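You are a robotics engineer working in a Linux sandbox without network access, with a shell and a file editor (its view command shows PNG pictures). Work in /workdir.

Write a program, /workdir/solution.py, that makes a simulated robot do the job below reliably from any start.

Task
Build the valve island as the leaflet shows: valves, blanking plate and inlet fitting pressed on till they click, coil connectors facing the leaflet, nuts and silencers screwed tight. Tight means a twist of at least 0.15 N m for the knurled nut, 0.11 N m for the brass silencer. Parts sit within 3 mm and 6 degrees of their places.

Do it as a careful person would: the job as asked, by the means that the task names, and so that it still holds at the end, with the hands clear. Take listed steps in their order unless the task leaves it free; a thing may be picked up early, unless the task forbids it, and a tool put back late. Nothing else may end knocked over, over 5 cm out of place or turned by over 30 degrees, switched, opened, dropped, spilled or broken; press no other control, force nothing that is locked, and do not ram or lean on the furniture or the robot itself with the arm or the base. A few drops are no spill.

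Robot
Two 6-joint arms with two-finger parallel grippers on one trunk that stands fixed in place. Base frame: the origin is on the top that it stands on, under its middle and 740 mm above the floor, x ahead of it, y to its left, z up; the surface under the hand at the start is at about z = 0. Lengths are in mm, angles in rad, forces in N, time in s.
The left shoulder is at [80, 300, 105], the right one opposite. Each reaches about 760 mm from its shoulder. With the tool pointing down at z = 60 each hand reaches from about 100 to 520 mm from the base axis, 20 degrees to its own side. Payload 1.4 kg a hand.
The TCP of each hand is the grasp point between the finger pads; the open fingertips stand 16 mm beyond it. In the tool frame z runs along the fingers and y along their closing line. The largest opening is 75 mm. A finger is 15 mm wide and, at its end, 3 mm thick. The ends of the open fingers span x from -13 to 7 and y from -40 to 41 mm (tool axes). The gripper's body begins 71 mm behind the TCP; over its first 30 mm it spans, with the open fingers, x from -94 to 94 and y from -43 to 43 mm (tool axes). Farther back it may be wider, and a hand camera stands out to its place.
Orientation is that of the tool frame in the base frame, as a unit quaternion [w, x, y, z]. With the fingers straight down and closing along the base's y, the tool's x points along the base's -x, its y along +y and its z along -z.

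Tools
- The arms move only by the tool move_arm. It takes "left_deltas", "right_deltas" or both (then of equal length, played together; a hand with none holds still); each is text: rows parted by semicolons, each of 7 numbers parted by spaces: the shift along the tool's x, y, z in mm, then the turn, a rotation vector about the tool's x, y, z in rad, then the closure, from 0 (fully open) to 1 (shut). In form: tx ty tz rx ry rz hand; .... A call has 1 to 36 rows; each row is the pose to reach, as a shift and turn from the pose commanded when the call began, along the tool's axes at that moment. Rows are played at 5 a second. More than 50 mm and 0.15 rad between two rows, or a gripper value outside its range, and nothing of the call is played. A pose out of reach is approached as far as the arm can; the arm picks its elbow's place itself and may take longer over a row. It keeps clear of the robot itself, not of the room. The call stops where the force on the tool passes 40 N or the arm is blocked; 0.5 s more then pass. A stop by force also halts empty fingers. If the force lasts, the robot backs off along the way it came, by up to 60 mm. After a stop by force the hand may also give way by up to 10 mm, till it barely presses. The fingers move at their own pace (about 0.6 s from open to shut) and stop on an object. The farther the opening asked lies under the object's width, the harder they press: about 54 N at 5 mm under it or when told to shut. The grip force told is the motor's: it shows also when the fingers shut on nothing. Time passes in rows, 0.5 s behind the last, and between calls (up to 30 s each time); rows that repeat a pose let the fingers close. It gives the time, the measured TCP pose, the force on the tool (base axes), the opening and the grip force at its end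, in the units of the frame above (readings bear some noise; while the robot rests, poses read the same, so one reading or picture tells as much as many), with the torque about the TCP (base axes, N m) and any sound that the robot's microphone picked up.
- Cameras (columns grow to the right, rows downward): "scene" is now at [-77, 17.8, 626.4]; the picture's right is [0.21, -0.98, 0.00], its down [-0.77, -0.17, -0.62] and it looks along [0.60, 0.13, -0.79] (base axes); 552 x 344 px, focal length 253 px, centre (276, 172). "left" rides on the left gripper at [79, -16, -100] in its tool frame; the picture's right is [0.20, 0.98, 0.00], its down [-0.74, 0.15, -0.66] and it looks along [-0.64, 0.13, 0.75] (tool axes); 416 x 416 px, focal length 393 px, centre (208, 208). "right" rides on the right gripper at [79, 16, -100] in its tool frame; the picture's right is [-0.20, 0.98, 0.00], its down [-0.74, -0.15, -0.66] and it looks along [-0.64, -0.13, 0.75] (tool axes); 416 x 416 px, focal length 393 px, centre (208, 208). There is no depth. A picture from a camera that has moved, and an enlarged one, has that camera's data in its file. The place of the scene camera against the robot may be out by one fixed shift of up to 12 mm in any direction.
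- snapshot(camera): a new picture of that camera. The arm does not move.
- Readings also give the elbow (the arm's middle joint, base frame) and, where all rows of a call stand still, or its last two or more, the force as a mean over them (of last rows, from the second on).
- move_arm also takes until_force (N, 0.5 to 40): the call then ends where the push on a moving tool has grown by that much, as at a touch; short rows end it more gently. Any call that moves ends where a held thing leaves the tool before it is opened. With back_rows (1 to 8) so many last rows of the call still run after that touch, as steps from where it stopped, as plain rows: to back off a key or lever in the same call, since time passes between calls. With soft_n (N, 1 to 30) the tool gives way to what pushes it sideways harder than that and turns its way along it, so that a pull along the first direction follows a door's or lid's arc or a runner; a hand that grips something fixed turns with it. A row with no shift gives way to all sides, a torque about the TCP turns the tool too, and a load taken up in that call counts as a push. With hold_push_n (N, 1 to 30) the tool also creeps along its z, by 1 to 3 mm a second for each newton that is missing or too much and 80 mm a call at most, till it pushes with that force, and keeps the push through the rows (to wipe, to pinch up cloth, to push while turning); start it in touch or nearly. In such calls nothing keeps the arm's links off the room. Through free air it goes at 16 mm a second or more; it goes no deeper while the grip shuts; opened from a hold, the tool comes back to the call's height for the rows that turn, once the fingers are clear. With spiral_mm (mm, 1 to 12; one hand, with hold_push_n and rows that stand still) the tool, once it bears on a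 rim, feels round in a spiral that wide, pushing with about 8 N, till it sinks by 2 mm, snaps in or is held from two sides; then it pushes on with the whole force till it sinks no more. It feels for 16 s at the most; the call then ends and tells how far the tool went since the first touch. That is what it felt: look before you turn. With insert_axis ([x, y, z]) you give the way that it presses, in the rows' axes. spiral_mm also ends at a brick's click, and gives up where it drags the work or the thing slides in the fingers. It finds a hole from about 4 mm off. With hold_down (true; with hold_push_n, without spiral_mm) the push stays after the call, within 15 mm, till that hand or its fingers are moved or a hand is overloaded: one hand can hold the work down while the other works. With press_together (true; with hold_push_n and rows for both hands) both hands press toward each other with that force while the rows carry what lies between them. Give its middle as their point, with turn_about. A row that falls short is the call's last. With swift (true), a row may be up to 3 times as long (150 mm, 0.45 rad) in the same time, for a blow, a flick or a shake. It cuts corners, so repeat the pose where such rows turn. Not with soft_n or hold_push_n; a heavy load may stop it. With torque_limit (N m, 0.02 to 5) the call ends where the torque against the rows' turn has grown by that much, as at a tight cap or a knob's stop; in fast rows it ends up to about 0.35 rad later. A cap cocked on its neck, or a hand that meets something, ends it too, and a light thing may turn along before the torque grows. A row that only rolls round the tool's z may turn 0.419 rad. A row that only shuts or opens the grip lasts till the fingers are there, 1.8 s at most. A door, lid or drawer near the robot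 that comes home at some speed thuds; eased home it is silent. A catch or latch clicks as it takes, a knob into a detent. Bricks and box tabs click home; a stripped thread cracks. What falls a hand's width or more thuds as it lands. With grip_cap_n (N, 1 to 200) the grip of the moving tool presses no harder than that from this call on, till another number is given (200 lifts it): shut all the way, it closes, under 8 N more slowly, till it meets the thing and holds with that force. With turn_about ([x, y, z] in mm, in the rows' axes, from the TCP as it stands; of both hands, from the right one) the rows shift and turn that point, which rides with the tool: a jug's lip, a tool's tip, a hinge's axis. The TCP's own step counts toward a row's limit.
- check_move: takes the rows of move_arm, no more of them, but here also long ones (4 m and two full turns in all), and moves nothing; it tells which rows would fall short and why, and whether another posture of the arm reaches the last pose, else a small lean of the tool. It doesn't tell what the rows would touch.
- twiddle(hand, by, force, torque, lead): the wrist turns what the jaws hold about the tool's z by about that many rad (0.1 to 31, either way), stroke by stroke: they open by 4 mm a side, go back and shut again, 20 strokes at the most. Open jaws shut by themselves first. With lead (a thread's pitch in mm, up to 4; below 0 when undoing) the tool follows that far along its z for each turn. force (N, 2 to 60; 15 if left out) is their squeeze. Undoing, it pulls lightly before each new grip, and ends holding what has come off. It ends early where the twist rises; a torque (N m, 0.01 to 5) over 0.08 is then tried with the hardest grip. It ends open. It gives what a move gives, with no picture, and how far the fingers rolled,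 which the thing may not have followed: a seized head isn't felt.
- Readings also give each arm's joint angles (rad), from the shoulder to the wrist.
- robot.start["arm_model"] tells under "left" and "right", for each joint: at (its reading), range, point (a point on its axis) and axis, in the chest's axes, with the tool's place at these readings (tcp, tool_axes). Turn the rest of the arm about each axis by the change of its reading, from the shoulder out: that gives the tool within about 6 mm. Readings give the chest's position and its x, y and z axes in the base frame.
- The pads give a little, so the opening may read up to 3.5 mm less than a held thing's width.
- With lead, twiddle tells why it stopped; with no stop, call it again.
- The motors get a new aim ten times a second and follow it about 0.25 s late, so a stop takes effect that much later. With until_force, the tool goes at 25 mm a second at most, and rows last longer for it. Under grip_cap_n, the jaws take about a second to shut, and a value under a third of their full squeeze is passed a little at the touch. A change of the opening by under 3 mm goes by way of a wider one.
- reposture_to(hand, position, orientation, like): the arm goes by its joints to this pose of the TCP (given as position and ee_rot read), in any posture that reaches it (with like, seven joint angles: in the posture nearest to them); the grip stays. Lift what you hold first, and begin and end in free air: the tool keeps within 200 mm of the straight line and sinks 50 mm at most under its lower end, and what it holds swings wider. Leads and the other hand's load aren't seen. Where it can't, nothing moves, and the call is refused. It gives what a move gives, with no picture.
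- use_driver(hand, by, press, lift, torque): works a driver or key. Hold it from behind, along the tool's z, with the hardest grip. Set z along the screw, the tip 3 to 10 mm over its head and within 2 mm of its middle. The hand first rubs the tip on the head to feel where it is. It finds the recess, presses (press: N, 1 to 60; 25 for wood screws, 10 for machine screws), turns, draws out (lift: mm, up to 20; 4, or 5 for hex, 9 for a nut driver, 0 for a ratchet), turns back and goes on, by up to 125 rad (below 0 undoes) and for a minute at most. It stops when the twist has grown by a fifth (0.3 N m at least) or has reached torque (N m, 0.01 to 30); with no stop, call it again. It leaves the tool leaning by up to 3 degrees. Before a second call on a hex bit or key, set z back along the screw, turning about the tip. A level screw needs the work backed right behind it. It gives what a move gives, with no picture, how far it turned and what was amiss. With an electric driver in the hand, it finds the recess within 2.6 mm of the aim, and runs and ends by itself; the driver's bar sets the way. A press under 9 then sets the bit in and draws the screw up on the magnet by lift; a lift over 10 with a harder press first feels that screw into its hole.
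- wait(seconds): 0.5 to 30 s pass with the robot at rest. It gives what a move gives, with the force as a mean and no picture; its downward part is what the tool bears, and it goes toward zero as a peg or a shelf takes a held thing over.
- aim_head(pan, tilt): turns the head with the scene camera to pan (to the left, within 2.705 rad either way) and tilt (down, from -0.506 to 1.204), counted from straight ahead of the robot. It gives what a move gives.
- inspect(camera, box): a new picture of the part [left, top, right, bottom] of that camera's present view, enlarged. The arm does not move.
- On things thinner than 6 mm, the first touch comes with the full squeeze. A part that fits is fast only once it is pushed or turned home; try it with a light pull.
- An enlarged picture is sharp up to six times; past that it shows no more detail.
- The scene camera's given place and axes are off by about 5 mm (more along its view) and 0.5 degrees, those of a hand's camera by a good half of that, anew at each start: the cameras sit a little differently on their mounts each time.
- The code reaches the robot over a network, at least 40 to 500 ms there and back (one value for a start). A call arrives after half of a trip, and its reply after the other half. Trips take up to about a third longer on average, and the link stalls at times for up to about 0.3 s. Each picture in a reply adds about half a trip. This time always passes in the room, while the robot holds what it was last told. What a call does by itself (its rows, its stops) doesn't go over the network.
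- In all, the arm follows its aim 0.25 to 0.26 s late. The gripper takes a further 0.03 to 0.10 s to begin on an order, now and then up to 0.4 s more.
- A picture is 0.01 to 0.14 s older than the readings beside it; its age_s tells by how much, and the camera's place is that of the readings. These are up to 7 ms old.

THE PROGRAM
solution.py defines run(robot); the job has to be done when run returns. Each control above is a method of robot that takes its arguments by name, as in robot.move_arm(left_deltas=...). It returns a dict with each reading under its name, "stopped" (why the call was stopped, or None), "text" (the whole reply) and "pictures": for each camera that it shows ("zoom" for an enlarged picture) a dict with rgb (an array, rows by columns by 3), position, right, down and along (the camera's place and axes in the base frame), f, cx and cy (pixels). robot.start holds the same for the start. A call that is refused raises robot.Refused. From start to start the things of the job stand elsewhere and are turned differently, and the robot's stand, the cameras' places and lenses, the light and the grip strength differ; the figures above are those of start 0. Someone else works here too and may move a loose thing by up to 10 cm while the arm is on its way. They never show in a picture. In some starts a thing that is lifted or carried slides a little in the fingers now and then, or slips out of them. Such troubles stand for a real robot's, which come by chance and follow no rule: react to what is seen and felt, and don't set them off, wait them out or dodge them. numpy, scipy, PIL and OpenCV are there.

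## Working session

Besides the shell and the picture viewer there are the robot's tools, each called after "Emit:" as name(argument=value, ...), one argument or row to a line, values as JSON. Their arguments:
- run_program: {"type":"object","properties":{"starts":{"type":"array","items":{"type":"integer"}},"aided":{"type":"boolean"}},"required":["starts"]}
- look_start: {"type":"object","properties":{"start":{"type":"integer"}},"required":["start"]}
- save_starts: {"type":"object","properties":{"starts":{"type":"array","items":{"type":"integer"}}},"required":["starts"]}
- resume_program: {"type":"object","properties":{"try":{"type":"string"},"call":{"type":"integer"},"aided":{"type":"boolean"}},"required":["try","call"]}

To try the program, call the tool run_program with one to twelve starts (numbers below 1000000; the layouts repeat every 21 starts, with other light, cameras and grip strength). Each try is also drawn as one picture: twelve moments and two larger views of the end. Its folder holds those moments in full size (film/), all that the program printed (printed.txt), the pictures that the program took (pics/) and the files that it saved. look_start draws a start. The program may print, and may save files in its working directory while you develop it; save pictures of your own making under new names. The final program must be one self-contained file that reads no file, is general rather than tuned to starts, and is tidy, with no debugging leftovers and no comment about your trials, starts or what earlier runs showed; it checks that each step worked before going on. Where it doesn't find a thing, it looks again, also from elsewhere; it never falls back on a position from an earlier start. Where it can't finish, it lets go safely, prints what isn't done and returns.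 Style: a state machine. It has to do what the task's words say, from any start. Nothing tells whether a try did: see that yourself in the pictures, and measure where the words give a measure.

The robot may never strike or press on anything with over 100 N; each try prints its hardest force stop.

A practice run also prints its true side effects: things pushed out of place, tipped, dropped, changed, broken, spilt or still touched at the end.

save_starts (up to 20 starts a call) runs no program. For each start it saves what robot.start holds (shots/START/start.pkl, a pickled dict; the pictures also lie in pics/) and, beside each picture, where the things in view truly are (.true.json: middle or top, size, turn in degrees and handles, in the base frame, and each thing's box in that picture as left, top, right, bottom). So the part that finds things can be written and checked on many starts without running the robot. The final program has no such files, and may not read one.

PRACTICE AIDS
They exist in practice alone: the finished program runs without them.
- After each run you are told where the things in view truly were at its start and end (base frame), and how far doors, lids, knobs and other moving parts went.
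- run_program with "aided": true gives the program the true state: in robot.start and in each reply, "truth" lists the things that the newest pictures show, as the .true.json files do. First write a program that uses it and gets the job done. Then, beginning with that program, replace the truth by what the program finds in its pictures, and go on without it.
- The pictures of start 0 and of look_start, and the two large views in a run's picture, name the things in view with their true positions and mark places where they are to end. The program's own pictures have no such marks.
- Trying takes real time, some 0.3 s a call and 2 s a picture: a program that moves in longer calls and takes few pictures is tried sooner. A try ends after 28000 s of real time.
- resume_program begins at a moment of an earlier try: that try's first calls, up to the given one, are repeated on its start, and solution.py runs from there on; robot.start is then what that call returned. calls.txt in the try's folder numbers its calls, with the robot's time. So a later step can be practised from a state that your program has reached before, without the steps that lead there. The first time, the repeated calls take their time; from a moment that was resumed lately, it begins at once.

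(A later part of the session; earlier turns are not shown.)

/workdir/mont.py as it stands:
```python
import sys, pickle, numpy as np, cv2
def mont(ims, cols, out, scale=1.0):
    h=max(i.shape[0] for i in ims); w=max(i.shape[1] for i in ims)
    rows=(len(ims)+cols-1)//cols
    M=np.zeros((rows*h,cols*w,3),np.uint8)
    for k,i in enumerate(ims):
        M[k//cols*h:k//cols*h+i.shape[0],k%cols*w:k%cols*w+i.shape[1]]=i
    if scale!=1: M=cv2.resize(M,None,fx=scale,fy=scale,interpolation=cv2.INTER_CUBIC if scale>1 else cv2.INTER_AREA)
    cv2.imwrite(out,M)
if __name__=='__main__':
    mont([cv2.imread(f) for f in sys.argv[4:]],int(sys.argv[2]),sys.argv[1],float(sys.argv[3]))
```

```bash
cd /workdir; cat src/a_geom.py src/b_shapes.py src/d_fit.py
```

```text
"""Builds the valve island that the leaflet shows.

Lengths are in mm, angles in rad, poses are 4 x 4 matrices. The job is a state machine (class Job, at the
end of the file); above it stand the shapes, the vision, the arms and the planning that it uses.
"""
import itertools
import math
import re

import cv2
import numpy as np

cv2.setNumThreads(1)

# ----------------------------------------------------------------------------------------------------------
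# Poses
# ----------------------------------------------------------------------------------------------------------

DEG = math.pi / 180
UP = np.array([0.0, 0.0, 1.0])


def rx(a):
    c, s = math.cos(a), math.sin(a)
    return np.array([[1, 0, 0], [0, c, -s], [0, s, c]])


def ry(a):
    c, s = math.cos(a), math.sin(a)
    return np.array([[c, 0, s], [0, 1, 0], [-s, 0, c]])


def rz(a):
    c, s = math.cos(a), math.sin(a)
    return np.array([[c, -s, 0], [s, c, 0], [0, 0, 1]])


def rot(vector):
    return cv2.Rodrigues(np.asarray(vector, float))[0]


def rotvec(T):
    """Rotation vector of a pose or rotation matrix, exact for small angles too."""
    R = T[:3, :3]
    axis = np.array([R[2, 1] - R[1, 2], R[0, 2] - R[2, 0], R[1, 0] - R[0, 1]]) / 2
    sine, cosine = norm(axis), (np.trace(R) - 1) / 2
    if cosine < -0.9:
        return cv2.Rodrigues(np.ascontiguousarray(R))[0].ravel()
    return axis * (math.atan2(sine, cosine) / sine) if sine > 1e-12 else axis


def pose(R=None, p=(0, 0, 0)):
    T = np.eye(4)
    if R is not None:
        T[:3, :3] = R
    T[:3, 3] = p
    return T


def shift(x=0.0, y=0.0, z=0.0):
    return pose(None, (x, y, z))


def inv(T):
    return pose(T[:3, :3].T, -T[:3, :3].T @ T[:3, 3])


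def apply(T, points):
    return np.asarray(points, float) @ T[:3, :3].T + T[:3, 3]


def norm(v):
    return np.sqrt(np.sum(np.square(v), axis=-1))


def unit(v):
    return v / np.maximum(norm(v), 1e-12)[..., None]


def wrap(a):
    return (a + math.pi) % (2 * math.pi) - math.pi


def yaw_of(T):
    return math.atan2(T[1, 0], T[0, 0])


def nudge(T, d):
    """T shifted by d[:3] and turned about its own origin by d[3:], both in the outer frame's axes."""
    return pose(rot(d[3:]) @ T[:3, :3], T[:3, 3] + d[:3])


def offset(T, origin):
    """The d for which nudge(origin, d) is T."""
    return np.r_[T[:3, 3] - origin[:3, 3], rotvec(T[:3, :3] @ origin[:3, :3].T)]


def align(a, b):
    """The least rotation that takes the unit vector a to b."""
    axis = np.cross(a, b)
    return rot(unit(axis) * math.atan2(norm(axis), a @ b))


# ----------------------------------------------------------------------------------------------------------
# Shapes
# ----------------------------------------------------------------------------------------------------------

class Solid:
    """A convex body between two rings of corners. A smooth one shows its side edges only as an outline."""

    def __init__(self, low, high, colour=None, smooth=False):
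        low, high = np.asarray(low, float), np.asarray(high, float)
        n = len(low)
        self.corners, self.colour = np.vstack([low, high]), colour
        self.centre = self.corners.mean(0)
        self.radius = norm(self.corners - self.centre).max()
        self.faces = [[i, (i + 1) % n, n + (i + 1) % n, n + i] for i in range(n)]
        self.faces += [list(range(n)), list(range(n, 2 * n))]
        planes = []
        for face in self.faces:
            ring = self.corners[face]
            normal = unit(np.cross(ring - ring[0], np.roll(ring, -1, 0) - ring[0]).sum(0))
            normal = normal * np.sign(normal @ (ring.mean(0) - self.centre))
            planes.append([*normal, (ring @ normal).max()])
        self.planes = np.array(planes)
        edges = [(i, (i + 1) % n, i, n, 0) for i in range(n)]
        edges += [(n + i, n + (i + 1) % n, i, n + 1, 0) for i in range(n)]
        edges += [(i, n + i, i, (i - 1) % n, int(smooth)) for i in range(n)]
        self.edges = np.array(edges)

    def facing(self, eye):
        return self.planes[:, :3] @ eye > self.planes[:, 3]

    def seen_edges(self, eye):
        front = self.facing(eye)
        a, b = front[self.edges[:, 2]], front[self.edges[:, 3]]
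        return self.corners[self.edges[np.where(self.edges[:, 4], a ^ b, a | b), :2]]

    def hides(self, points, eye, grow):
        """Which points this body, grown on all sides, hides from the eye."""
        hidden = np.zeros(len(points), bool)
        rays = points - eye
        near = norm(np.cross(unit(rays), self.centre - eye)) < self.radius + 2 * max(grow, 0)
        if near.any():
            room = self.planes[:, 3] + grow - self.planes[:, :3] @ eye
            pace = rays[near] @ self.planes[:, :3].T
            t = room / np.where(np.abs(pace) < 1e-9, 1e-9, pace)
            enter = np.where(pace <= -1e-9, t, 0).max(1)
            hidden[near] = enter < np.where(pace > -1e-9, t, 1).min(1).clip(None, 1)
        return hidden

    def distance(self, points):
        """A lower bound of each point's distance; below zero inside."""
        return (points @ self.planes[:, :3].T - self.planes[:, 3]).max(-1)


def rectangle(x0, x1, y0, y1, z):
    return np.array([[x0, y0, z], [x1, y0, z], [x1, y1, z], [x0, y1, z]], float)


def circle(r, z, x=0.0, y=0.0, n=24, phase=0.0):
    a = phase + np.arange(n) * 2 * math.pi / n
    r = r / math.cos(math.pi / n) ** (0.7 if n > 6 else 1)
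    return np.c_[x + r * np.cos(a), y + r * np.sin(a), np.full(n, float(z))]


def box(x0, x1, y0, y1, z0, z1, colour=None):
    return Solid(rectangle(x0, x1, y0, y1, z0), rectangle(x0, x1, y0, y1, z1), colour)


def drum(r, z0, z1, colour=None, x=0.0, y=0.0, top=None, n=24):
    return Solid(circle(r, z0, x, y, n), circle(top or r, z1, x, y, n), colour, smooth=True)


def hexagon(flats, z0, z1, colour):
    return Solid(*(circle(flats / 2, z, n=6, phase=math.pi / 2) for z in (z0, z1)), colour)


class Shape:
    """Solids, with flat marks on them: rings that run counter-clockwise as seen from outside, and a colour."""

    def __init__(self, solids, marks=()):
        self.solids, self.marks = list(solids), list(marks)
        self.corners = np.vstack([s.corners for s in self.solids])
        self.low, self.high = self.corners.min(0), self.corners.max(0)
        self.centre = (self.low + self.high) / 2
        self.radius = norm(self.corners - self.centre).max()
        self.mark_normals = [np.cross(r[1] - r[0], r[2] - r[1]) for r, _ in self.marks]

    def seen_marks(self, eye):
        return [m for m, normal in zip(self.marks, self.mark_normals) if normal @ (eye - m[0][0]) > 0]

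    def seen_edges(self, eye):
        rings = [np.stack([ring, np.roll(ring, -1, 0)], 1) for ring, _ in self.seen_marks(eye)]
        return np.concatenate([s.seen_edges(eye) for s in self.solids] + rings)

    def hides(self, points, eye, grow):
        hidden = np.zeros(len(points), bool)
        if (norm(np.cross(unit(points - eye), self.centre - eye)) < self.radius + 2 * max(grow, 0)).any():
            for solid in self.solids:
                hidden |= solid.hides(points, eye, grow)
        return hidden


# ----------------------------------------------------------------------------------------------------------
# Pictures, and fitting a shape's edges to them
# ----------------------------------------------------------------------------------------------------------

class Picture:
    """A picture, and its camera's pose in whatever frame the shapes are fitted in."""

    def __init__(self, data, camera=None):
        self.rgb, self.f = np.ascontiguousarray(data["rgb"]), float(data["f"])
        self.middle = np.array([data["cx"], data["cy"]]) - 0.5
        self.size = np.array(self.rgb.shape[1::-1])
        if camera is None:
            u, _, v = np.linalg.svd(np.array([data["right"], data["down"], data["along"]]).T)
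            camera = pose(u @ v, data["position"])
        self.camera = camera
        self._tones = None

    @property
    def eye(self):
        return self.camera[:3, 3]

    @property
    def tones(self):
        """Logarithmic brightness and two colour differences, so that edges count alike in light and shade."""
        if self._tones is None:
            logs = np.log(self.rgb.astype(np.float32) + 14)
            tones = logs @ np.array([[0.33, 0.34, 0.33], [1.0, 0, -1.0], [-0.5, 1.0, -0.5]], np.float32).T
            self._tones = np.dstack([cv2.GaussianBlur(tones[..., 0], (0, 0), 0.7),
                                     cv2.GaussianBlur(tones[..., 1:], (0, 0), 1.1)])
        return self._tones

    def project(self, points):
        local = (np.asarray(points, float) - self.eye) @ self.camera[:3, :3]
        return self.middle + self.f * local[..., :2] / np.maximum(local[..., 2:], 1.0)

    def rays(self, pixels):
        xy = (np.asarray(pixels, float) - self.middle) / self.f
        return np.concatenate([xy, np.ones_like(xy[..., :1])], -1) @ self.camera[:3, :3].T

    def on_level(self, pixels, z):
        rays = self.rays(pixels)
        return self.eye + rays * ((z - self.eye[2]) / np.minimum(rays[..., 2:], -1e-3))

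    def shows(self, pixels, margin=0):
        return ((pixels >= margin) & (pixels <= self.size - 1 - margin)).all(-1)

    def scale(self, point):
        """Pixels to the mm at a point."""
        return self.f / max((point - self.eye) @ self.camera[:3, 2], 30.0)


def sample(image, pixels):
    return cv2.remap(image, np.asarray(pixels, np.float32), None, cv2.INTER_LINEAR, borderMode=cv2.BORDER_REPLICATE)


def edge_points(shape, T, picture, covers=(), spacing=5.0):
    """Points on the edges that the picture should show, and the edges' directions, in the shape's frame.

    covers: (shape, pose, margin) of the things that may be in the way.
    """
    eye = apply(inv(T), picture.eye)
    edges = shape.seen_edges(eye)
    way = edges[:, 1] - edges[:, 0]
    nearest = np.clip(np.sum((eye - edges[:, 0]) * way, 1) / np.sum(way * way, 1), 0, 1)
    sight = edges[:, 0] + nearest[:, None] * way - eye
    share = norm(np.cross(way, unit(sight))) * picture.f / norm(sight) / spacing
    ends = np.cumsum(share)
    stops = np.arange(0.5, ends[-1])
    which = np.searchsorted(ends, stops)
    points = edges[which, 1] - way[which] * ((ends[which] - stops) / share[which])[:, None]
    keep = picture.shows(picture.project(apply(T, points)), 3)
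    points, way = points[keep], unit(way[which][keep])
    keep = ~shape.hides(points, eye, -0.08)
    for other, place, margin in covers:
        keep &= ~other.hides(apply(inv(place) @ T, points), apply(inv(place), picture.eye), margin)
    return points[keep], way[keep]


def edge_normals(picture, points, ways):
    pixels = picture.project(points)
    along = unit(picture.project(points + 0.1 * ways) - pixels)
    return pixels, np.c_[-along[:, 1], along[:, 0]]


def find_steps(picture, pixels, normals, reach):
    """The three strongest steps in tone across each edge point: their offsets in pixels and their strengths."""
    across = np.arange(-reach - 2, reach + 3)
    line = pixels[:, None] + across[None, :, None] * normals[:, None]
    side = np.c_[normals[:, 1], -normals[:, 0]][:, None]
    profile = sum(sample(picture.tones, line + k * side) for k in (-1.6, 0, 1.6)) / 3
    step = norm(profile[:, 2:] - profile[:, :-2])
    before, here, after = step[:, :-2], step[:, 1:-1], step[:, 2:]
    strength = np.where((here >= before) & (here > after), here, 0)
    place = across[2:-2] + 0.5 * (before - after) / np.minimum(before - 2 * here + after, -1e-6)
    best = np.argsort(-strength, 1)[:, :3]
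    return np.take_along_axis(place, best, 1), np.take_along_axis(strength, best, 1)


class Fit:
    """A fitted pose, the share of the edge points that found an edge, their number, and the pose's spread."""

    def __init__(self, T, support, count, spread):
        self.T, self.support, self.count, self.spread = T, support, count, spread


def fit_edges(shape, T, pictures, sigma, covers=(), reach=2.5, prior=None, rounds=5):
    """Moves the pose T till the shape's edges lie on those of the pictures.

    sigma: the spread of the prior pose (three shifts, three turns), or its 6 x 6 inverse covariance.
    reach: how far, in mm, the edges may lie from where T puts them.
    """
    prior = T if prior is None else prior
    sigma = np.asarray(sigma, float)
    stiffness = sigma if sigma.ndim == 2 else np.diag(sigma ** -2.0)
    normal_matrix, support, count = stiffness, 0.0, 0
    for turn in range(rounds):
        views = []
        for picture in pictures:
            points, ways = edge_points(shape, T, picture, covers)
            if len(points) < 4:
                continue
            world = apply(T, points)
            pixels, normals = edge_normals(picture, world, ways @ T[:3, :3].T)
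            scale = picture.scale(world.mean(0))
            fine = max(0.6, 0.1 * scale)
            width = fine * max(reach * scale / 2 / fine, 1) ** (1 - turn / max(rounds - 1, 1))
            places, strengths = find_steps(picture, pixels, normals, int(2.2 * width + 2))
            merit = np.clip((strengths - 0.02) / 0.06, 0, 1) * np.clip(strengths / 0.25, 0, 1) ** 0.5
            views.append((picture, points, pixels, normals, places, merit, width, fine))
        if not views:
            break
        for _ in range(3):
            normal_matrix, gradient = stiffness.copy(), -stiffness @ offset(T, prior)
            found = count = 0
            for picture, points, pixels, normals, places, merit, width, fine in views:
                world = apply(T, points)
                now = picture.project(world)
                misses = places - np.sum((now - pixels) * normals, 1)[:, None]
                weights = merit / (1 + (misses / width) ** 2 / 2) ** 2
                pick = weights.argmax(1)[:, None]
                miss, weight = (np.take_along_axis(a, pick, 1)[:, 0] for a in (misses, weights))
                depth = (world - picture.eye) @ picture.camera[:3, 2]
                pull = np.c_[normals * picture.f, -np.sum(normals * (now - picture.middle), 1)]
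                pull = pull @ picture.camera[:3, :3].T / depth[:, None]
                J = np.c_[pull, np.cross(world - T[:3, 3], pull)]
                found += np.sum((np.abs(miss) < 2 * fine) & (weight > 0.02))
                count += len(miss)
                weight = weight / (1.5 * width) ** 2
                normal_matrix += J.T @ (J * weight[:, None])
                gradient += J.T @ (weight * miss)
            T = nudge(T, np.linalg.solve(normal_matrix, gradient))
            support = found / count
    return Fit(T, support, count, np.linalg.inv(normal_matrix))


def slide_scores(shape, T, picture, span, grain, covers=()):
    """How well the shape's edges meet the picture's when slid by up to span mm, in steps of about grain mm.

    Gives the scores and, for each, the slide in pixels.
    """
    points, ways = edge_points(shape, T, picture, covers, spacing=7.0)
    if len(points) < 10:
        return np.zeros((1, 1)), np.zeros((1, 1, 2))
    world = apply(T, points)
    pixels, normals = edge_normals(picture, world, ways @ T[:3, :3].T)
    scale = picture.scale(world.mean(0))
    k = max(1, int(round(grain * scale)))
    n = int(span * scale / k) + 1
    tones = picture.tones[:picture.size[1] // k * k, :picture.size[0] // k * k]
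    small = cv2.resize(tones, tuple(picture.size // k), interpolation=cv2.INTER_AREA)
    gx, gy = (cv2.Sobel(small, cv2.CV_32F, *d, scale=0.25) for d in ((1, 0), (0, 1)))
    maps = []
    for a in np.arange(12) * math.pi / 12:
        across, along = norm(gx * math.cos(a) + gy * math.sin(a)), norm(gy * math.cos(a) - gx * math.sin(a))
        maps.append(np.pad(np.clip(across - 1.5 * along, 0, None) / (across + 0.15), n + 1))
    bins = np.round(np.arctan2(normals[:, 1], normals[:, 0]) * 12 / math.pi).astype(int) % 12
    scores = np.zeros((2 * n + 1, 2 * n + 1), np.float32)
    for (u, v), b in zip(((pixels + 0.5) // k).astype(int) + 1, bins):
        scores += maps[b][v:v + 2 * n + 1, u:u + 2 * n + 1]
    steps = np.arange(-n, n + 1) * k
    return scores / len(points), np.dstack(np.meshgrid(steps, steps))


def swing(T, picture, point, slide):
    """T turned about the camera, so that a point moves in the picture by slide."""
    R = align(unit(point - picture.eye), unit(picture.rays(picture.project(point) + slide)))
    return pose(R, picture.eye - R @ picture.eye) @ T


def zoom_box(whole, points, margin):
    """The part of a camera's whole view that holds the points and a margin in mm, enlarged six times at most."""
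    points = np.atleast_2d(points)
    pixels = whole.project(points)
    grow = margin * whole.scale(points.mean(0))
    low, high = (pixels.min(0) - grow).clip(0, whole.size), (pixels.max(0) + grow).clip(0, whole.size)
    half = whole.size / 2 * np.clip(((high - low) / whole.size).max(), 1 / 6, 1)
    centre = ((low + high) / 2).clip(half, whole.size - half)
    return [int(round(v)) for v in (*(centre - half), *(centre + half))]
```

```bash
cd /workdir; cat src/e_arm.py; cat dev.py; cat lib.py
```

```text
# ----------------------------------------------------------------------------------------------------------
# The arms
# ----------------------------------------------------------------------------------------------------------

UPPER_ARM, FOREARM, FOREARM_BEND, WRIST_LINK = 264.0, math.hypot(245, 60), math.atan2(60, 245), 74.0
SHOULDER_OUT, SHOULDER_UP = 20.0, 105.0
WRIST_TO_TCP = np.array([44.0, 0.0, 166.3])
FULL_OPENING = 75.0

# What separates the true arm from its readings: six joint offsets, a shift and a turn of its foot, and the sag
# of the three pitch joints under their weight.
ERROR_USUAL = np.r_[0, 0, 0, -4 * DEG, 0, 0, -15, 0, 0, np.zeros(6)]
ERROR_SPREAD = np.r_[np.array([1, 1, 1, 3, 1.5, 1.5]) * DEG, 12, 8, 8, np.array([0.4, 0.4, 0.1, 0.4, 0.4, 0.5]) * DEG]


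class Trouble(Exception):
    """A step did not work; the state machine decides what to do about it."""


def quaternion_matrix(q):
    q = np.asarray(q, float)
    return rot(unit(q[1:]) * 2 * math.atan2(norm(q[1:]), q[0]))


def matrix_quaternion(T):
    v = rotvec(T)
    return [math.cos(norm(v) / 2), *map(float, unit(v) * math.sin(norm(v) / 2))]


class Arm:
    """One arm. Its joints q are: azimuth, shoulder, elbow, wrist pitch, wrist swing and roll, alike on both sides."""

    def __init__(self, robot, side):
        self.robot, self.side = robot, side
        self.sign = -1 if side == "left" else 1
        self.foot = np.r_[robot.start["arm_model"][side]["point"][0][:2], 0.0]
        ranges = np.array(robot.start["arm_model"][side]["range"])[[0, 1, 3, 4, 5, 6]]
        ranges[0], ranges[4] = np.sort(self.sign * ranges[0]), ranges[4] - math.pi / 2
        self.low, self.high = ranges.T
        self.errors = ERROR_USUAL.copy()
        self.sightings = []
        self.lag = np.tile(np.array([0.35, 0.95, 0.98, 0.6, 0.72, 0.65]) * DEG, (2, 1))
        self.opening, self.heard = FULL_OPENING, ""
        self.note(robot.start)
        self.aim = self.q.copy()
        self.mount = inv(self.read_pose(self.q)) @ Picture(robot.start["pictures"][side]).camera

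    # Kinematics

    def chain(self, q):
        """Shoulder, elbow, wrist and the point where the last two axes meet."""
        pitches = np.array([q[1], q[1] + q[2] - FOREARM_BEND, q[1] + q[2] + q[3]])
        lengths = np.array([UPPER_ARM, FOREARM, WRIST_LINK])
        out = np.cumsum([SHOULDER_OUT, *(lengths * np.sin(pitches))])
        up = np.cumsum([SHOULDER_UP, *(lengths * np.cos(pitches))])
        return self.foot + np.array([out * math.cos(q[0]), out * math.sin(q[0]), up]).T

    def read_pose(self, q):
        """The tool's pose as the robot reckons it from these joints."""
        R = rz(q[0]) @ ry(q[1] + q[2] + q[3]) @ rx(q[4]) @ rz(q[5])
        return pose(R, self.chain(q)[3] + R @ WRIST_TO_TCP)

    def read_joints(self, T):
        x, y, z = T[:3, 3] - T[:3, :3] @ WRIST_TO_TCP - self.foot
        azimuth = math.atan2(y, x)
        M = rz(-azimuth) @ T[:3, :3]
        pitch = math.atan2(M[0, 2], M[2, 2]) % (2 * math.pi)
        out = math.hypot(x, y) - SHOULDER_OUT - WRIST_LINK * math.sin(pitch)
        up = z - SHOULDER_UP - WRIST_LINK * math.cos(pitch)
        cosine = (out * out + up * up - UPPER_ARM ** 2 - FOREARM ** 2) / (2 * UPPER_ARM * FOREARM)
        if abs(cosine) > 1:
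            return None
        bend = math.acos(cosine)
        shoulder = math.atan2(out, up) - math.atan2(FOREARM * math.sin(bend), UPPER_ARM + FOREARM * cosine)
        elbow = bend + FOREARM_BEND
        swing_ = -math.asin(min(1.0, max(-1.0, M[1, 2])))
        return np.array([azimuth, shoulder, elbow, pitch - shoulder - elbow, swing_, math.atan2(M[1, 0], M[1, 1])])

    @staticmethod
    def joint_errors(q, errors):
        upper, fore, hand = math.sin(q[1]), math.sin(q[1] + q[2] - FOREARM_BEND), math.sin(q[1] + q[2] + q[3])
        loads = np.array([upper + 0.5 * (fore - 1) + 0.2 * hand, fore - 1 + 0.4 * hand, hand])
        return errors[:6] + np.array([0, *(errors[12:] * loads), 0, 0])

    def true_pose(self, q, errors=None):
        errors = self.errors if errors is None else errors
        R = rot(errors[9:12])
        return pose(R, self.foot + errors[6:9] - R @ self.foot) @ self.read_pose(q + self.joint_errors(q, errors))

    def solve(self, T, margin=2 * DEG):
        """The joints that truly bring the tool to T, or None."""
        R = rot(self.errors[9:12])
        q = self.read_joints(inv(pose(R, self.foot + self.errors[6:9] - R @ self.foot)) @ T)
        if q is None:
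            return None
        q = q - self.joint_errors(q - self.errors[:6], self.errors)
        return q if self.room(q) >= margin else None

    def room(self, q):
        """How far the joints are from their ends, a straight elbow counting as one."""
        return min((q - self.low).min(), (self.high - q).min(), (q[2] - FOREARM_BEND) / 4)

    def jacobian(self, q, point=(0, 0, 0)):
        """Shift of a point of the tool, and turn of the tool, for each joint."""
        at = shift(*point)
        here = self.true_pose(q) @ at
        return np.array([offset(self.true_pose(q + d) @ at, here) for d in 1e-5 * np.eye(6)]).T / 1e-5

    @property
    def tool(self):
        return self.true_pose(self.q)

    def learn(self, tool, spread):
        """Takes in where the camera says that the tool truly is, and fits the arm's errors to all such sightings."""
        spread = spread + np.diag(np.array([0.8, 0.8, 0.8, 0.004, 0.004, 0.004]) ** 2)
        others = [s for s in self.sightings if np.abs(s[0] - self.q).max() > 3 * DEG]
        self.sightings = others[:8] + others[8:][-16:] + [(self.q, tool, np.linalg.inv(np.linalg.cholesky(spread)))]

        def misses(scaled):
            errors = ERROR_USUAL + scaled * ERROR_SPREAD
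            return np.array([white @ offset(T, self.true_pose(q, errors)) for q, T, white in self.sightings])

        scaled = (self.errors - ERROR_USUAL) / ERROR_SPREAD
        for turn in range(3):
            miss = misses(scaled)
            trust = 1 / np.sqrt(1 + (norm(miss) / 6) ** 2) if turn else np.ones(len(miss))
            J = np.array([((misses(scaled + d) - miss) * trust[:, None]).ravel() / 1e-4
                          for d in 1e-4 * np.eye(len(scaled))]).T
            scaled = scaled - np.linalg.solve(J.T @ J + np.eye(len(scaled)),
                                              J.T @ (miss * trust[:, None]).ravel() + scaled)
        self.errors = ERROR_USUAL + scaled * ERROR_SPREAD

    # Readings and pictures

    def note(self, reply):
        """Keeps a reply's readings. The joints are refined with the tool's position, which is told more finely."""
        j = reply[self.side + "_joint angles"]
        q = np.array([self.sign * j[0], j[1], j[3], j[4], self.sign * (j[5] - math.pi / 2), self.sign * j[6]])
        told = pose(quaternion_matrix(reply[self.side + "_ee_rot"]), reply[self.side + "_position"])
        here, weight = self.read_pose(q), 1 / np.array([0.07, 0.07, 0.07, 8e-4, 8e-4, 8e-4])
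        J = np.array([offset(self.read_pose(q + d), here) * weight for d in 1e-5 * np.eye(6)]).T / 1e-5
        self.q = q + np.linalg.solve(J.T @ J + np.eye(6) / 5e-4 ** 2, J.T @ (offset(told, here) * weight))
        self.width, self.squeeze = reply[self.side + "_gripper_width"], reply[self.side + "_grasp_force"]
        self.force, self.moment = np.array(reply[self.side + "_ft_force"]), np.array(reply[self.side + "_moment"])
        self.text, self.stopped = reply["text"], reply["stopped"]
        self.heard += " ".join(line for line in self.text.lower().splitlines() if re.match("sound|heard", line))

    def picture(self, points=None, margin=0.0):
        """A picture of the hand's camera, enlarged round these points of the base frame if any are given."""
        camera = self.tool @ self.mount
        if points is None:
            return Picture(self.robot.snapshot(camera=self.side)["pictures"][self.side], camera)
        whole = Picture(self.robot.start["pictures"][self.side], camera)
        reply = self.robot.inspect(camera=self.side, box=zoom_box(whole, points, margin))
        return Picture(reply["pictures"]["zoom"], camera)

    def covers(self, margin=1.0):
        """The hand itself, as something that hides edges from its camera."""
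        return [(hand_shape(round(self.width, 1)), self.tool, margin)]

    def find_fingers(self):
        """Finds the camera's true place on the hand from the open fingertips."""
        tool = self.tool
        pictures = [self.picture(apply(tool, [[0, side * self.width / 2, 6]]), 18) for side in (-1, 1)]
        fit = fit_edges(Shape(hand_shape(self.width).solids[:2]), tool, pictures, [3, 3, 3, 1e-5, 1e-5, 1e-5],
                        reach=5, rounds=7)
        if fit.support > 0.4:
            self.mount = inv(fit.T) @ tool @ self.mount
        return fit.support > 0.4

    # Moving

    def anchor(self):
        """Makes the pose that the arm stands in the commanded one, so that the next rows start from a known pose."""
        self.aim = np.clip(self.q, self.low + 0.004, self.high - 0.004)
        T = self.read_pose(self.aim)
        try:
            self.note(self.robot.reposture_to(hand=self.side, position=T[:3, 3].tolist(),
                                              orientation=matrix_quaternion(T)))
        except self.robot.Refused:
            return False
        return True

    def rows(self, path, openings):
        back = inv(self.read_pose(self.aim))
        steps = [back @ self.read_pose(q) for q in path]
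        return "; ".join(" ".join(f"{v:.6f}" for v in (*D[:3, 3], *rotvec(D), 1 - opening / FULL_OPENING))
                         for D, opening in zip(steps, openings))

    def in_steps(self, path, stride=42.0):
        """The path with as many joint postures put between as the length of a row asks for."""
        steps, last = [], self.aim
        for q in path:
            n = 1
            while True:
                between = np.linspace(last, q, n + 1)
                poses = [self.read_pose(b) for b in between]
                moves = np.array([offset(b, a) for a, b in zip(poses, poses[1:])])
                excess = max(norm(moves[:, :3]).max() / stride, norm(moves[:, 3:]).max() / 0.14)
                if excess <= 1:
                    break
                n = max(n + 1, int(n * excess))
            steps += list(between[1:])
            last = q
        return steps

    def play(self, path, opening=None, stride=42.0, **options):
        """Commands a row of joint postures. False if the arm was stopped or fell short."""
        steps = self.in_steps([np.clip(q, self.low + 0.004, self.high - 0.004) for q in path], stride)
        wanted = np.atleast_1d(self.opening if opening is None else opening).clip(0, FULL_OPENING)
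        openings = np.r_[wanted, np.full(len(steps) - len(wanted), wanted[-1])]
        for i in range(0, len(steps), 36):
            rows = self.rows(steps[i:i + 36], openings[i:i + 36])
            self.note(self.robot.move_arm(**{self.side + "_deltas": rows}, **options))
            self.aim, self.opening = steps[i:i + 36][-1], float(openings[i:i + 36][-1])
            short = self.stopped or "out of reach" in self.text
            if short or "hold_push_n" in options:
                self.anchor()
            if short:
                return False
        return True

    def run_up(self, q, back, point):
        """A joint offset that takes a point of the tool back by a vector and moves every joint by some degrees."""
        J = self.jacobian(q, point)[:3]
        wish = np.array([1.5, 3, 3, 3, 3, 3]) * DEG
        tries = np.array(list(itertools.product((-1, 1), repeat=6))) * wish
        tries += (back - tries @ J.T) @ (np.linalg.pinv(J * wish).T * wish)
        merit = np.minimum(np.abs(tries / wish), 1).sum(1) - 0.15 * np.abs(tries / wish).max(1)
        merit -= [20 * max(0.0, 1.2 - self.room(q + d) / DEG) for d in tries]
        return tries[merit.argmax()]

    def land(self, q, back, point=(0, 0, 0), opening=None):
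        """Comes to rest at q from a vector back of it.

        Friction makes small moves jump. A joint that runs steadily into its end stops a known angle short, so all
        joints are given a run-up and are sent that much farther.
        """
        run = self.run_up(q, np.asarray(back, float), point)
        way, which = -np.sign(run), ((run < 0).astype(int), np.arange(6))
        lead = way * self.lag[which]
        path = [q + run] * 2 + [q + lead + share * run for share in (0.9, 0.7, 0.5, 0.375, 0.25, 0.125, 0, 0)]
        if not self.play(path, opening):
            return False
        short = way * (q - self.q)
        steady = (np.abs(run) > DEG) & (np.abs(short) < 0.8 * DEG)
        self.lag[which] = (self.lag[which] + 0.45 * short * steady).clip(0.1 * DEG, 1.8 * DEG)
        return True

    def line(self, start, end, step=12.0):
        """Joint postures along the straight way between two true poses of the tool, or None."""
        d = offset(end, start)
        n = int(max(norm(d[:3]) / step, norm(d[3:]) / 0.1)) + 1
        path = [self.solve(nudge(start, d * (i + 1) / n), 0.3 * DEG) for i in range(n)]
        return None if any(q is None for q in path) else path

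    def follow(self, path, **options):
        """Plays a path with each joint sent ahead by what friction holds it back."""
        moves = np.diff([self.q, *path], axis=0)
        return self.play(list(path + np.clip(moves / (0.4 * DEG), -1, 1) * self.lag.mean(0) * 0.85), **options)

    def grip(self, openings, force=200.0):
        """Moves the fingers through these openings while the joints rest where they are."""
        return self.play([self.q] * len(openings), openings, grip_cap_n=force)


import os; os.environ['OPENBLAS_NUM_THREADS']='1'
import glob, pickle, time, sys
for _f in sorted(glob.glob('/workdir/src/*.py')): exec(compile(open(_f).read(),_f,'exec'))
np.set_printoptions(precision=2,suppress=True,linewidth=200)
from mont import mont
def overlay(pic,items,covers=(),k=1,gain=1.2):
    im=cv2.resize((pic.rgb[...,::-1]*gain).clip(0,255).astype('u1'),None,fx=k,fy=k,interpolation=cv2.INTER_CUBIC)
    for it in items:
        pts,_=edge_points(it[0],it[1],pic,covers)
        for u in pic.project(apply(it[1],pts)):
            u=(u+.5)*k-.5
            cv2.circle(im,(int(u[0]*16),int(u[1]*16)),10,it[2] if len(it)>2 else (0,255,0),-1,cv2.LINE_AA,4)
    return im
def label(im,t):
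    cv2.putText(im,str(t),(3,14),0,.45,(0,0,0),3); cv2.putText(im,str(t),(3,14),0,.45,(0,255,255),1); return im
def d6(d): return np.r_[d[:3],d[3:]/DEG]
import numpy as np, cv2, time, pickle, os
from scipy.spatial.transform import Rotation as Rot
np.set_printoptions(precision=3,suppress=True,linewidth=200)
def rx(a): c,s=np.cos(a),np.sin(a); return np.array([[1,0,0],[0,c,-s],[0,s,c]])
def ry(a): c,s=np.cos(a),np.sin(a); return np.array([[c,0,s],[0,1,0],[-s,0,c]])
def rz(a): c,s=np.cos(a),np.sin(a); return np.array([[c,-s,0],[s,c,0],[0,0,1]])
def pose(R=np.eye(3),p=(0,0,0)):
    T=np.eye(4);T[:3,:3]=R;T[:3,3]=p;return T
def inv(T): return pose(T[:3,:3].T,-T[:3,:3].T@T[:3,3])
def rotvec(R): return Rot.from_matrix(R[:3,:3]).as_rotvec()
def rot(v): return Rot.from_rotvec(v).as_matrix()
SG={'left':-1,'right':1}
L1=264.;L2=np.hypot(245,60);B2=np.arctan2(60,245)
def fk(h,q):
    a,q2,q3,q4,s,r=q
    p=q2+q3+q4
    rad=20+L1*np.sin(q2)+L2*np.sin(q2+q3-B2)+74*np.sin(p)
    z=105+L1*np.cos(q2)+L2*np.cos(q2+q3-B2)+74*np.cos(p)
    R=rz(a)@ry(p)@rx(s)@rz(r)
    return pose(R,np.array([60+rad*np.cos(a),-300*SG[h]+rad*np.sin(a),z])+R@[44,0,166.3])
def ik(h,T):
    R=T[:3,:3]; W=T[:3,3]-R@[44,0,166.3]-[60,-300*SG[h],105]
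    a=np.arctan2(W[1],W[0]); M=rz(-a)@R
    p=np.arctan2(M[0,2],M[2,2])%(2*np.pi); s=-np.arcsin(M[1,2]); r=np.arctan2(M[1,0],M[1,1])
    u=np.hypot(W[0],W[1])-20-74*np.sin(p); v=W[2]-74*np.cos(p)
    c=(u*u+v*v-L1*L1-L2*L2)/(2*L1*L2)
    if abs(c)>1: return None
    e=np.arccos(c); q2=np.arctan2(u,v)-np.arctan2(L2*np.sin(e),L1+L2*c)
    q=np.array([a,q2,e+B2,p-q2-e-B2,s,r])
    if abs(q[3])>1.536 or abs(r)>2.059 or q[2]>3.05: return None
    return q
def joints(h,r):
    j=r[h+'_joint angles'];g=SG[h]
    return np.array([g*j[0],j[1],j[3],j[4],g*(j[5]-np.pi/2),g*j[6]])
def tool(h,r):
    w=r[h+'_ee_rot']; return pose(Rot.from_quat([w[1],w[2],w[3],w[0]]).as_matrix(),r[h+'_position'])
def cam(p):
    M=np.array([p['right'],p['down'],p['along']]).T
    u,_,v=np.linalg.svd(M); return pose(u@v,p['position'])
def down(yaw,tilt=0): return rz(yaw)@ry(np.pi-tilt)
class Arm:
    def __init__(s,robot,h):
        s.robot,s.h=robot,h; s.r=robot.start; s.cmd=tool(h,s.r); s.g=0
    def post(s,T):
        q=Rot.from_matrix(T[:3,:3]).as_quat()
        s.r=s.robot.reposture_to(hand=s.h,position=[float(x) for x in T[:3,3]],orientation=[float(q[i]) for i in (3,0,1,2)]); s.cmd=T.copy(); return s.r
    def text(s,Ts,gs=None):
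        I=inv(s.cmd)
        return ';'.join(' '.join('%.5f'%x for x in [*(I@T)[:3,3],*rotvec(I@T),s.g if gs is None else gs[i]]) for i,T in enumerate(Ts))
    def play(s,Ts,gs=None,**kw):
        for i in range(0,len(Ts),36):
            s.r=s.robot.move_arm(**{s.h+'_deltas':s.text(Ts[i:i+36],gs)},**kw); s.cmd=Ts[i:i+36][-1].copy()
        return s.r
    def line(s,T,step=30,astep=.12,hold=0,**kw):
        D=inv(s.cmd)@T; v=rotvec(D)
        n=max(1,int(np.ceil(max(np.linalg.norm(D[:3,3])/step,np.linalg.norm(v)/astep))))
        return s.play([s.cmd@pose(rot(v*i/n),D[:3,3]*i/n) for i in range(1,n+1)]+[T]*hold,**kw)
    def goj(s,T):
        a,b=ik(s.h,s.cmd),ik(s.h,T)
        assert b is not None
        for n in range(1,99):
            Ts=[fk(s.h,a+(b-a)*i/n) for i in range(n+1)]
            if all(np.linalg.norm((inv(A)@B)[:3,3])<42 and np.linalg.norm(rotvec(inv(A)@B))<.14 for A,B in zip(Ts,Ts[1:])): break
        return s.play(Ts[1:])
    @property
    def T(s): return tool(s.h,s.r)
    @property
    def q(s): return joints(s.h,s.r)
_F=[]
def log(*a):
    if not _F: _F.append(open('log.txt','w'))
    print(*a,file=_F[0],flush=True)
def extra(r): return ' | '.join(l for l in r['text'].split('\n') if not l.startswith(('right_','left_','chest','head','time_s')) and 'joints allow' not in l)
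def jac(h,q):
    T=fk(h,q); J=np.zeros((6,6))
    for j in range(6):
        U=fk(h,q+np.eye(6)[j]*1e-5); J[:,j]=np.r_[U[:3,3]-T[:3,3],rotvec(U[:3,:3]@T[:3,:3].T)]/1e-5
    return J
def fused(h,r):
    q=joints(h,r);T=fk(h,q);U=tool(h,r);e=np.r_[U[:3,3]-T[:3,3],rotvec(U[:3,:3]@T[:3,:3].T)]
    w=np.r_[[1/.07]*3,[1/.0008]*3];J=jac(h,q)*w[:,None]
    return q+np.linalg.solve(J.T@J+np.eye(6)/.0005**2,J.T@(e*w))
```

```bash
cd /workdir; cat t3.py; echo ------; cat t4.py; echo -----; cat calib.py; echo -----; cat t6.py; echo; cat solution.py; cat rect.py; python3 -c "
import json
for t in json.load(open('shots/12/pics/000_scene.true.json')): print(t)" 2>/dev/null || ls shots/12 shots/12/pics
```

```text
from dev import *
import lib
def man(H=36,L=185,W=38,gx=12.5,gy=34,x0=-115,e0=-165,e1=165,ai=118,hy=0,hr=5.2,py0=-20,py1=21,pr0=4.5,pr1=3,ph=6,ph2=8,pt0=2.7,pt1=1.5,lx=14,ly0=-31.5,ly1=-22.5,gz=.1,dr=2.5,dy=9):
    S=[box(-L,L,-W,W,0,H)];M=[]
    for x in x0+46*np.arange(5):
        M.append((rectangle(x-gx,x+gx,-gy,gy,H+gz),0))
        for y in (-dy,0,dy): M.append((circle(dr,H+gz,x,y,12),0))
        for y,r,t in ((py0,pr0,pt0),(py1,pr1,pt1)): S+=[drum(r,H+ph,H+ph2,None,x,y,t,12)]
    for x in (e0,ai,e1): M+= [(circle(hr,H,x,hy),0),(rectangle(x-lx,x+lx,ly0,ly1,H),0)]
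    return Shape(S,M)
if __name__=='__main__':
    o=pickle.load(open('runs/008_start12/g.pkl','rb'))
    S=man()
    T=pose(rz(-137.5*DEG),(420,228,0))@pose(rz(2.4*DEG),(5,7,0))
    P=[Picture(o[i][2]) for i in (1,2,3)]
    t=time.time();f=fit_edges(S,T,P,[5,5,5,.02,.02,.05],reach=4);print(time.time()-t,f.support,f.count,d6(offset(f.T,T)),d6(np.sqrt(np.diag(f.spread))))
    T=pose(rz(yaw_of(f.T)),(*f.T[:2,3],0)); print(T)
    ims=[];res=[([1,2,3],f.T)]
    for i,zs in ((7,[10]),(13,[16,17,18]),(19,[21,22]),(24,[27,28]),(30,[33,34,35])):
        p=Picture(o[i][2]); best=None;t=time.time()
        c=p.on_level(p.middle-[0,80],36)
        for a in (-6,-3,0,3,6):
            T1=pose(rz(a*DEG),c-rz(a*DEG)@c)@T
            sc,sl=slide_scores(S,T1,p,35,1.5)
            j=np.unravel_index(sc.argmax(),sc.shape)
            if best is None or sc.max()>best[0]: best=(sc.max(),swing(T1,p,c,sl[j]))
        f=fit_edges(S,best[1],[p],[30,30,30,.1,.1,.1],reach=5,rounds=6)
        f2=fit_edges(S,f.T,[p]+[Picture(o[z][2]) for z in zs],[30,30,30,.1,.1,.1],reach=1)
        tool=lib.tool('left',o[i][1])
        print(i,'%.2f %.2f %.2f %.2fs'%(best[0],f.support,f2.support,time.time()-t),d6(offset(T@inv(f.T)@tool,tool)),d6(offset(T@inv(f2.T)@tool,tool)),lib.joints('left',o[i][1]))
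        ims.append(overlay(p,[(S,f2.T)]));ims.append(overlay(Picture(o[zs[-1]][2]),[(S,f2.T)])); res.append(([i]+zs,f2.T))
    mont(ims[:8],4,'tmp/a.png'); pickle.dump(res,open('tmp/manfits.pkl','wb'))
------
from calib import *
import lib
from t3 import man
from scipy.optimize import least_squares
o=pickle.load(open('runs/008_start12/g.pkl','rb'))
res=pickle.load(open('tmp/manfits.pkl','rb'))
groups=[[[Picture(o[i][2]) for i in ids],T,[30,30,30,.1,.1,.1],()] for ids,T in res]
th=calibrate(man,groups,'H L W gx gy x0 e0 e1 ai hy hr py0 py1 pr0 pr1 ph ph2 pt0 pt1 lx ly0 ly1 gz dr dy'.split(),reach=2)
T=groups[0][1]; print(T); T=pose(rz(yaw_of(T)),(*T[:2,3],0))
def resid(x):
    M=nudge(T,np.r_[x[6:9],0,0,0]); out=[]
    for (ids,_),g in zip(res[1:],groups[1:]):
        r=o[ids[0]][1]; tool=lib.tool('left',r); q=lib.ik('left',tool)
        out.append(offset(M@inv(g[1])@tool,lib.fk('left',q+x[:6])@pose(rot(x[12:15]),x[9:12]))/[1,1,1,.005,.005,.005])
    return np.r_[np.concatenate(out),x[:6]/.05,x[6:9]/25,x[9:12]/3,x[12:15]/.005]
s=least_squares(resid,np.zeros(15)); x=s.x; print(x[:6]/DEG,x[6:]); print(s.fun[:30].reshape(-1,6))
def truepic(i):
    r=o[i][1]; tool=lib.tool('left',r); q=lib.joints('left',r); p=Picture(o[i][2])
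    p.camera=pose(None,-x[6:9])@lib.fk('left',q+x[:6])@pose(rot(x[12:15]),x[9:12])@inv(lib.fk('left',q))@p.camera; return p
def valve(w=13,l=35,h=28,h2=31,w2=12.8,y2=1,l2=35,sy=20,r=4.5,z1=56,r2=4,z2=65,r3=3,z3=66,lx=11,ly0=-33,ly1=-24,by=-9,br=3,bz=1):
    return Shape([box(-w,w,-l,l,0,h),box(-w2,w2,-l2,y2,h,h2),drum(r,h,z1,y=sy),drum(r2,z1,z2,y=sy),drum(r2,z2,z3,y=sy,top=r3),drum(br,h2,h2+bz,y=by)],[(rectangle(-lx,lx,ly0,ly1,h2),0)])
def plate(w=13,l=35,h=16,lx=11,ly0=-33,ly1=-24): return Shape([box(-w,w,-l,l,0,h)],[(rectangle(-lx,lx,ly0,ly1,h),0)])
def coil(w=12,y0=-22,y1=10,h=28,cw=9,y2=22,c0=4,c1=24,hy=-6,hr=5): return Shape([box(-w,w,y0,y1,0,h),box(-cw,cw,y1,y2,c0,c1)],[(circle(hr,h,0,hy),0)])
def nut(r=11.3,h=16,hr=5.2): return Shape([drum(r,0,h)],[(circle(hr,h),0)])
def sil(r0=4.8,z0=9,fl=18,z1=16,r1=8,z2=40,r2=7.8,r3=5.5,z3=43): return Shape([drum(r0,0,z0),hexagon(fl,z0,z1,0),drum(r1,z1,z2,top=r2),drum(r2,z2,z3,top=r3)])
def fit(r0=5,z0=12,fl=17,z1=18,r1=9,z2=35,r2=8.3,z3=37,z4=40,hr=4): return Shape([drum(r0,0,z0),hexagon(fl,z0,z1,0),drum(r1,z1,z2),drum(r2,z3,z4)],[(circle(hr,z4),0)])
ims=[]
for make,ids in ((valve,[6,(5,6),45]),(plate,[9,15,47,(12,9),(18,9)]),(coil,[43,38,(36,43),25]),(nut,[20,31,39]),(sil,[32,40]),(fit,[8,14,46])):
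    S=make(); gs=[]
    for i in ids:
        i,j=i if isinstance(i,tuple) else (i,i)
        p=truepic(i); t=o[j][0]; T0=pose(rz(t['yaw']*DEG),(*t['centre'][:2],0))
        sc,sl=slide_scores(S,T0,p,10,.8); k=np.unravel_index(sc.argmax(),sc.shape)
        c=apply(T0,S.centre); T1=T0.copy(); T1[:3,3]=swing(T0,p,c,sl[k])[:3,3]
        gs.append([[p],T1,[2,2,2,.008,.008,.03],()])
    fixed={'valve':['z3'],'plate':[],'coil':[],'nut':[],'sil':[],'fit':[]}[make.__name__]
    th=calibrate(make,gs,[k for k in inspect.signature(make).parameters if k not in fixed],iters=14,reach=2.5,psig=1.5)
    ims+=[overlay(g[0][0],[(make(**th),g[1])]) for g in gs[:2]]
mont(ims,4,'tmp/a.png')
-----
from dev import *
import inspect
def calibrate(make,groups,free,start={},iters=8,reach=1.2,psig=1.0,verbose=True):
    """groups: list of [pictures, T, sigma, covers]; joint fit of poses and named dimensions"""
    th={k:v.default for k,v in inspect.signature(make).parameters.items()}; th.update(start); th0=dict(th)
    pri=[g[1].copy() for g in groups]; n=len(free)
    for it in range(iters):
        S=make(**th); Ss=[make(**{**th,k:th[k]+1e-6}) for k in free]
        N=np.zeros((n+6*len(groups),)*2); G=np.zeros(len(N))
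        N[:n,:n]+=np.eye(n)/psig**2; G[:n]-=np.array([th[k]-th0[k] for k in free])/psig**2
        for gi,(pics,T,sig,cov) in enumerate(groups):
            sl=slice(n+6*gi,n+6*gi+6); K=np.diag(np.array(sig,float)**-2); N[sl,sl]+=K; G[sl]-=K@offset(T,pri[gi])
            for p in pics:
                pts,ways=edge_points(S,T,p,cov,3)
                if len(pts)<4: continue
                w=apply(T,pts); px,nm=edge_normals(p,w,ways@T[:3,:3].T); sc=p.scale(w.mean(0)); fine=max(.6,.1*sc)
                width=fine*max(reach*sc/2/fine,1)**max(0,1-it/(iters-3))
                pl,st=find_steps(p,px,nm,int(2.2*width+2)); m=np.clip((st-.02)/.06,0,1)*np.clip(st/.25,0,1)**.5/(1+(pl/width)**2/2)**2
                k=m.argmax(1); miss=pl[np.arange(len(k)),k]; wt=m.max(1)/(1.5*width)**2
                J=np.zeros((len(pts),len(N)))
                for j,S2 in enumerate(Ss):
                    p2,_=edge_points(S2,T,p,cov,3)
                    if len(p2)==len(pts): J[:,j]=(((p.project(apply(T,p2))-px)*nm).sum(1)/1e-6).clip(-3*sc,3*sc)
                for j in range(6): J[:,n+6*gi+j]=((p.project(apply(nudge(T,np.eye(6)[j]*1e-6),pts))-px)*nm).sum(1)/1e-6
                N+=J.T@(J*wt[:,None]); G+=J.T@(wt*miss)
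        d=np.linalg.solve(N,G)
        for j,k in enumerate(free): th[k]+=d[j]
        for gi,g in enumerate(groups): g[1]=nudge(g[1],d[n+6*gi:n+6*gi+6])
    sd=np.sqrt(np.diag(np.linalg.inv(N)))
    if verbose: print(' '.join('%s=%.2f(%.2f)'%(k,th[k],sd[j]) for j,k in enumerate(free)))
    return th
-----
from dev import *
import lib
from scipy.optimize import least_squares
np.set_printoptions(precision=2)
def grav(q):
    a,q2,q3,q4,s,r=q;p=q2+q3+q4
    return np.array([np.sin(q2),np.sin(q2+q3-.24),np.sin(p),np.sin(s)*np.cos(p)])
for d in sorted(glob.glob('runs/009*')):
    h,rec=pickle.load(open(d+'/rec.pkl','rb'))
    Q=np.array([lib.ik(h,lib.tool(h,r[2])) if lib.ik(h,lib.tool(h,r[2])) is not None else lib.joints(h,r[2]) for r in rec]); Qc=np.array([lib.ik(h,r[0]) for r in rec])
    D=np.sign(np.diff(Qc,axis=0,prepend=Qc[:1]))
    X=inv(lib.tool(h,rec[0][2]))@rec[0][3]
    good=[i for i,r in enumerate(rec) if r[5]>.75 and i>0]
    print(d,len(good))
    for name,on in (('off',[0,0,0,0]),('grav',[1,0,0,0]),('play',[0,1,0,0]),('g+p',[1,1,0,0]),('+scale',[1,1,1,0]),('+tilt',[1,1,0,1])):
        sig=np.r_[[.05]*6,[25]*3,[3]*3,[.005]*3,[.03*on[0]+1e-7]*7,[.01*on[1]+1e-7]*6,[.02*on[2]+1e-7]*6,[.03*on[3]+1e-7]*2]
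        def res(y):
            x=y*sig;out=[]
            for i in good:
                g=grav(Q[i]); dq=x[:6]+np.r_[0,x[15:18]@g[:3],x[18:20]@g[1:3],x[20]*g[2],x[21]*g[3],0]+x[22:28]*D[i]+x[28:34]*(Q[i]-Q.mean(0))
                out.append(offset(rec[i][4]@inv(X),pose(rot([*x[34:36],0]),x[6:9])@lib.fk(h,Q[i]+dq)@pose(rot(x[12:15]),x[9:12]))/[.5,.5,.5,.003,.003,.003])
            return np.r_[np.concatenate(out),y]
        s=least_squares(res,np.zeros(36),loss='cauchy',f_scale=3); x=s.x*sig
        e=s.fun[:-36].reshape(-1,6)*[.5,.5,.5,.17,.17,.17]
        print(' ',name,1.48*np.median(abs(e),0))
        if name=='g+p': print('     off',x[:6]/DEG,'sh',x[6:9],'cam',x[9:12],'g',x[15:22]/DEG,'play',x[22:28]/DEG)
    E=(Q-Qc)/DEG
    for j in range(6):
        m=abs(np.diff(Qc[:,j],prepend=Qc[0,j]))>.06
        A=np.c_[np.ones(len(Q)),D[:,j],[grav(q) for q in Q]][m]; c=np.linalg.lstsq(A,E[m,j],rcond=None)[0]
        A2=A[:,:2]; c2=np.linalg.lstsq(A2,E[m,j],rcond=None)[0]
        print('   fric j',j,c2,'sd %.2f'%np.std(A2@c2-E[m,j]),c,'sd %.2f'%np.std(A@c-E[m,j]))

import sys; sys.path.insert(0,'/workdir')
from lib import *
def run(robot):
    h='left';A=Arm(robot,h); A.post(pose(down(1.2),(187,628,100)))
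    rng=np.random.default_rng(0); q0=fused(h,A.r); D=np.pi/180
    for name,mask,prof in (('all 3 fast',[1,1,-1,1,1,1],[-3,-3,0,0]),('all 3 ramp',[1,1,-1,1,1,1],[-3,-3,-2,-1,0,0]),('all 4 slow',[1,1,-1,1,1,1],[-4,-4,-3,-2,-1.5,-1,-.5,0,0]),
        ('all 2.2',[1,1,-1,1,1,1],[-2.5,-2.5,0]),('wrist fast',[0,0,0,1,1,0],[-3,-3,0,0]),('wrist ramp',[0,0,0,1,1,0],[-3,-3,-2,-1,0,0]),
        ('dither',[.5,1,-1,.8,.8,.8],[-2.4,2.1,-1.8,1.6,-1.4,1.2,-1,.8,-.6,0]),('dither2',[.5,1,-1,.8,.8,.8],[-2,-2,1.6,1.6,-1.3,-1.3,1.1,1.1,-.9,-.9,0])):
        E=[];m=np.array(mask);t0=A.r['time_s']
        for k in range(9):
            q=np.where(m!=0,q0+rng.uniform(-.3,.3,6)*D,fused(h,A.r))
            A.play([fk(h,q+m*v*D) for v in prof]); E.append(fused(h,A.r)-q)
        E=np.array(E)[1:]
        log(name,'%.1fs'%((A.r['time_s']-t0)/9),'mean',E.mean(0)/D,'sd',E.std(0)/D,'mm',(E@jac(h,q0)[:3].T@rz(1.2)).std(0))
    for k in range(3):
        m=np.array([1,1,-1,1,1,1]); A.play([fk(h,q0+m*v*D) for v in [-3,-3,-2,-1,0,0]]); q=fused(h,A.r)
        A.play([fk(h,q)]); a=fused(h,A.r); A.r=robot.wait(seconds=4); log('centre',(a-q)/D,(fused(h,A.r)-a)/D)
from lib import *
def rectify(p,T,ax,ay,off,xr,yr,k,grid=10,C=None,lab=2):
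    """image of plane spanned by frame axes ax, ay of T at third coordinate off; k px/mm"""
    xs=xr[0]+(np.arange(int((xr[1]-xr[0])*k))+.5)/k; ys=yr[0]+(np.arange(int((yr[1]-yr[0])*k))+.5)/k
    X,Y=np.meshgrid(xs,ys); P=np.full(X.shape+(3,),float(off)); P[...,ax]=X; P[...,ay]=Y
    M=inv(cam(p) if C is None else C)@T; Q=P@M[:3,:3].T+M[:3,3]
    u=p['cx']+p['f']*Q[...,0]/Q[...,2]-.5; v=p['cy']+p['f']*Q[...,1]/Q[...,2]-.5
    im=cv2.remap(np.ascontiguousarray(p['rgb'][...,::-1]),u.astype('f4'),v.astype('f4'),cv2.INTER_CUBIC)
    if grid:
        o=im.copy()
        for x in range(int(np.ceil(xr[0]/grid))*grid,int(xr[1]),grid):
            c=int((x-xr[0])*k); cv2.line(o,(c,0),(c,9999),(0,0,255) if x==0 else (0,255,255),1)
        for y in range(int(np.ceil(yr[0]/grid))*grid,int(yr[1]),grid):
            c=int((y-yr[0])*k); cv2.line(o,(0,c),(9999,c),(0,0,255) if y==0 else (0,255,255),1)
        im=cv2.addWeighted(im,.75,o,.25,0)
        for x in range(int(np.ceil(xr[0]/grid/lab))*grid*lab,int(xr[1]),grid*lab): cv2.putText(im,str(x),(int((x-xr[0])*k),12),0,.4,(0,0,255),1)
        for y in range(int(np.ceil(yr[0]/grid/lab))*grid*lab,int(yr[1]),grid*lab): cv2.putText(im,str(y),(0,int((y-yr[0])*k)),0,.4,(0,0,255),1)
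    return im
time_s
things
```

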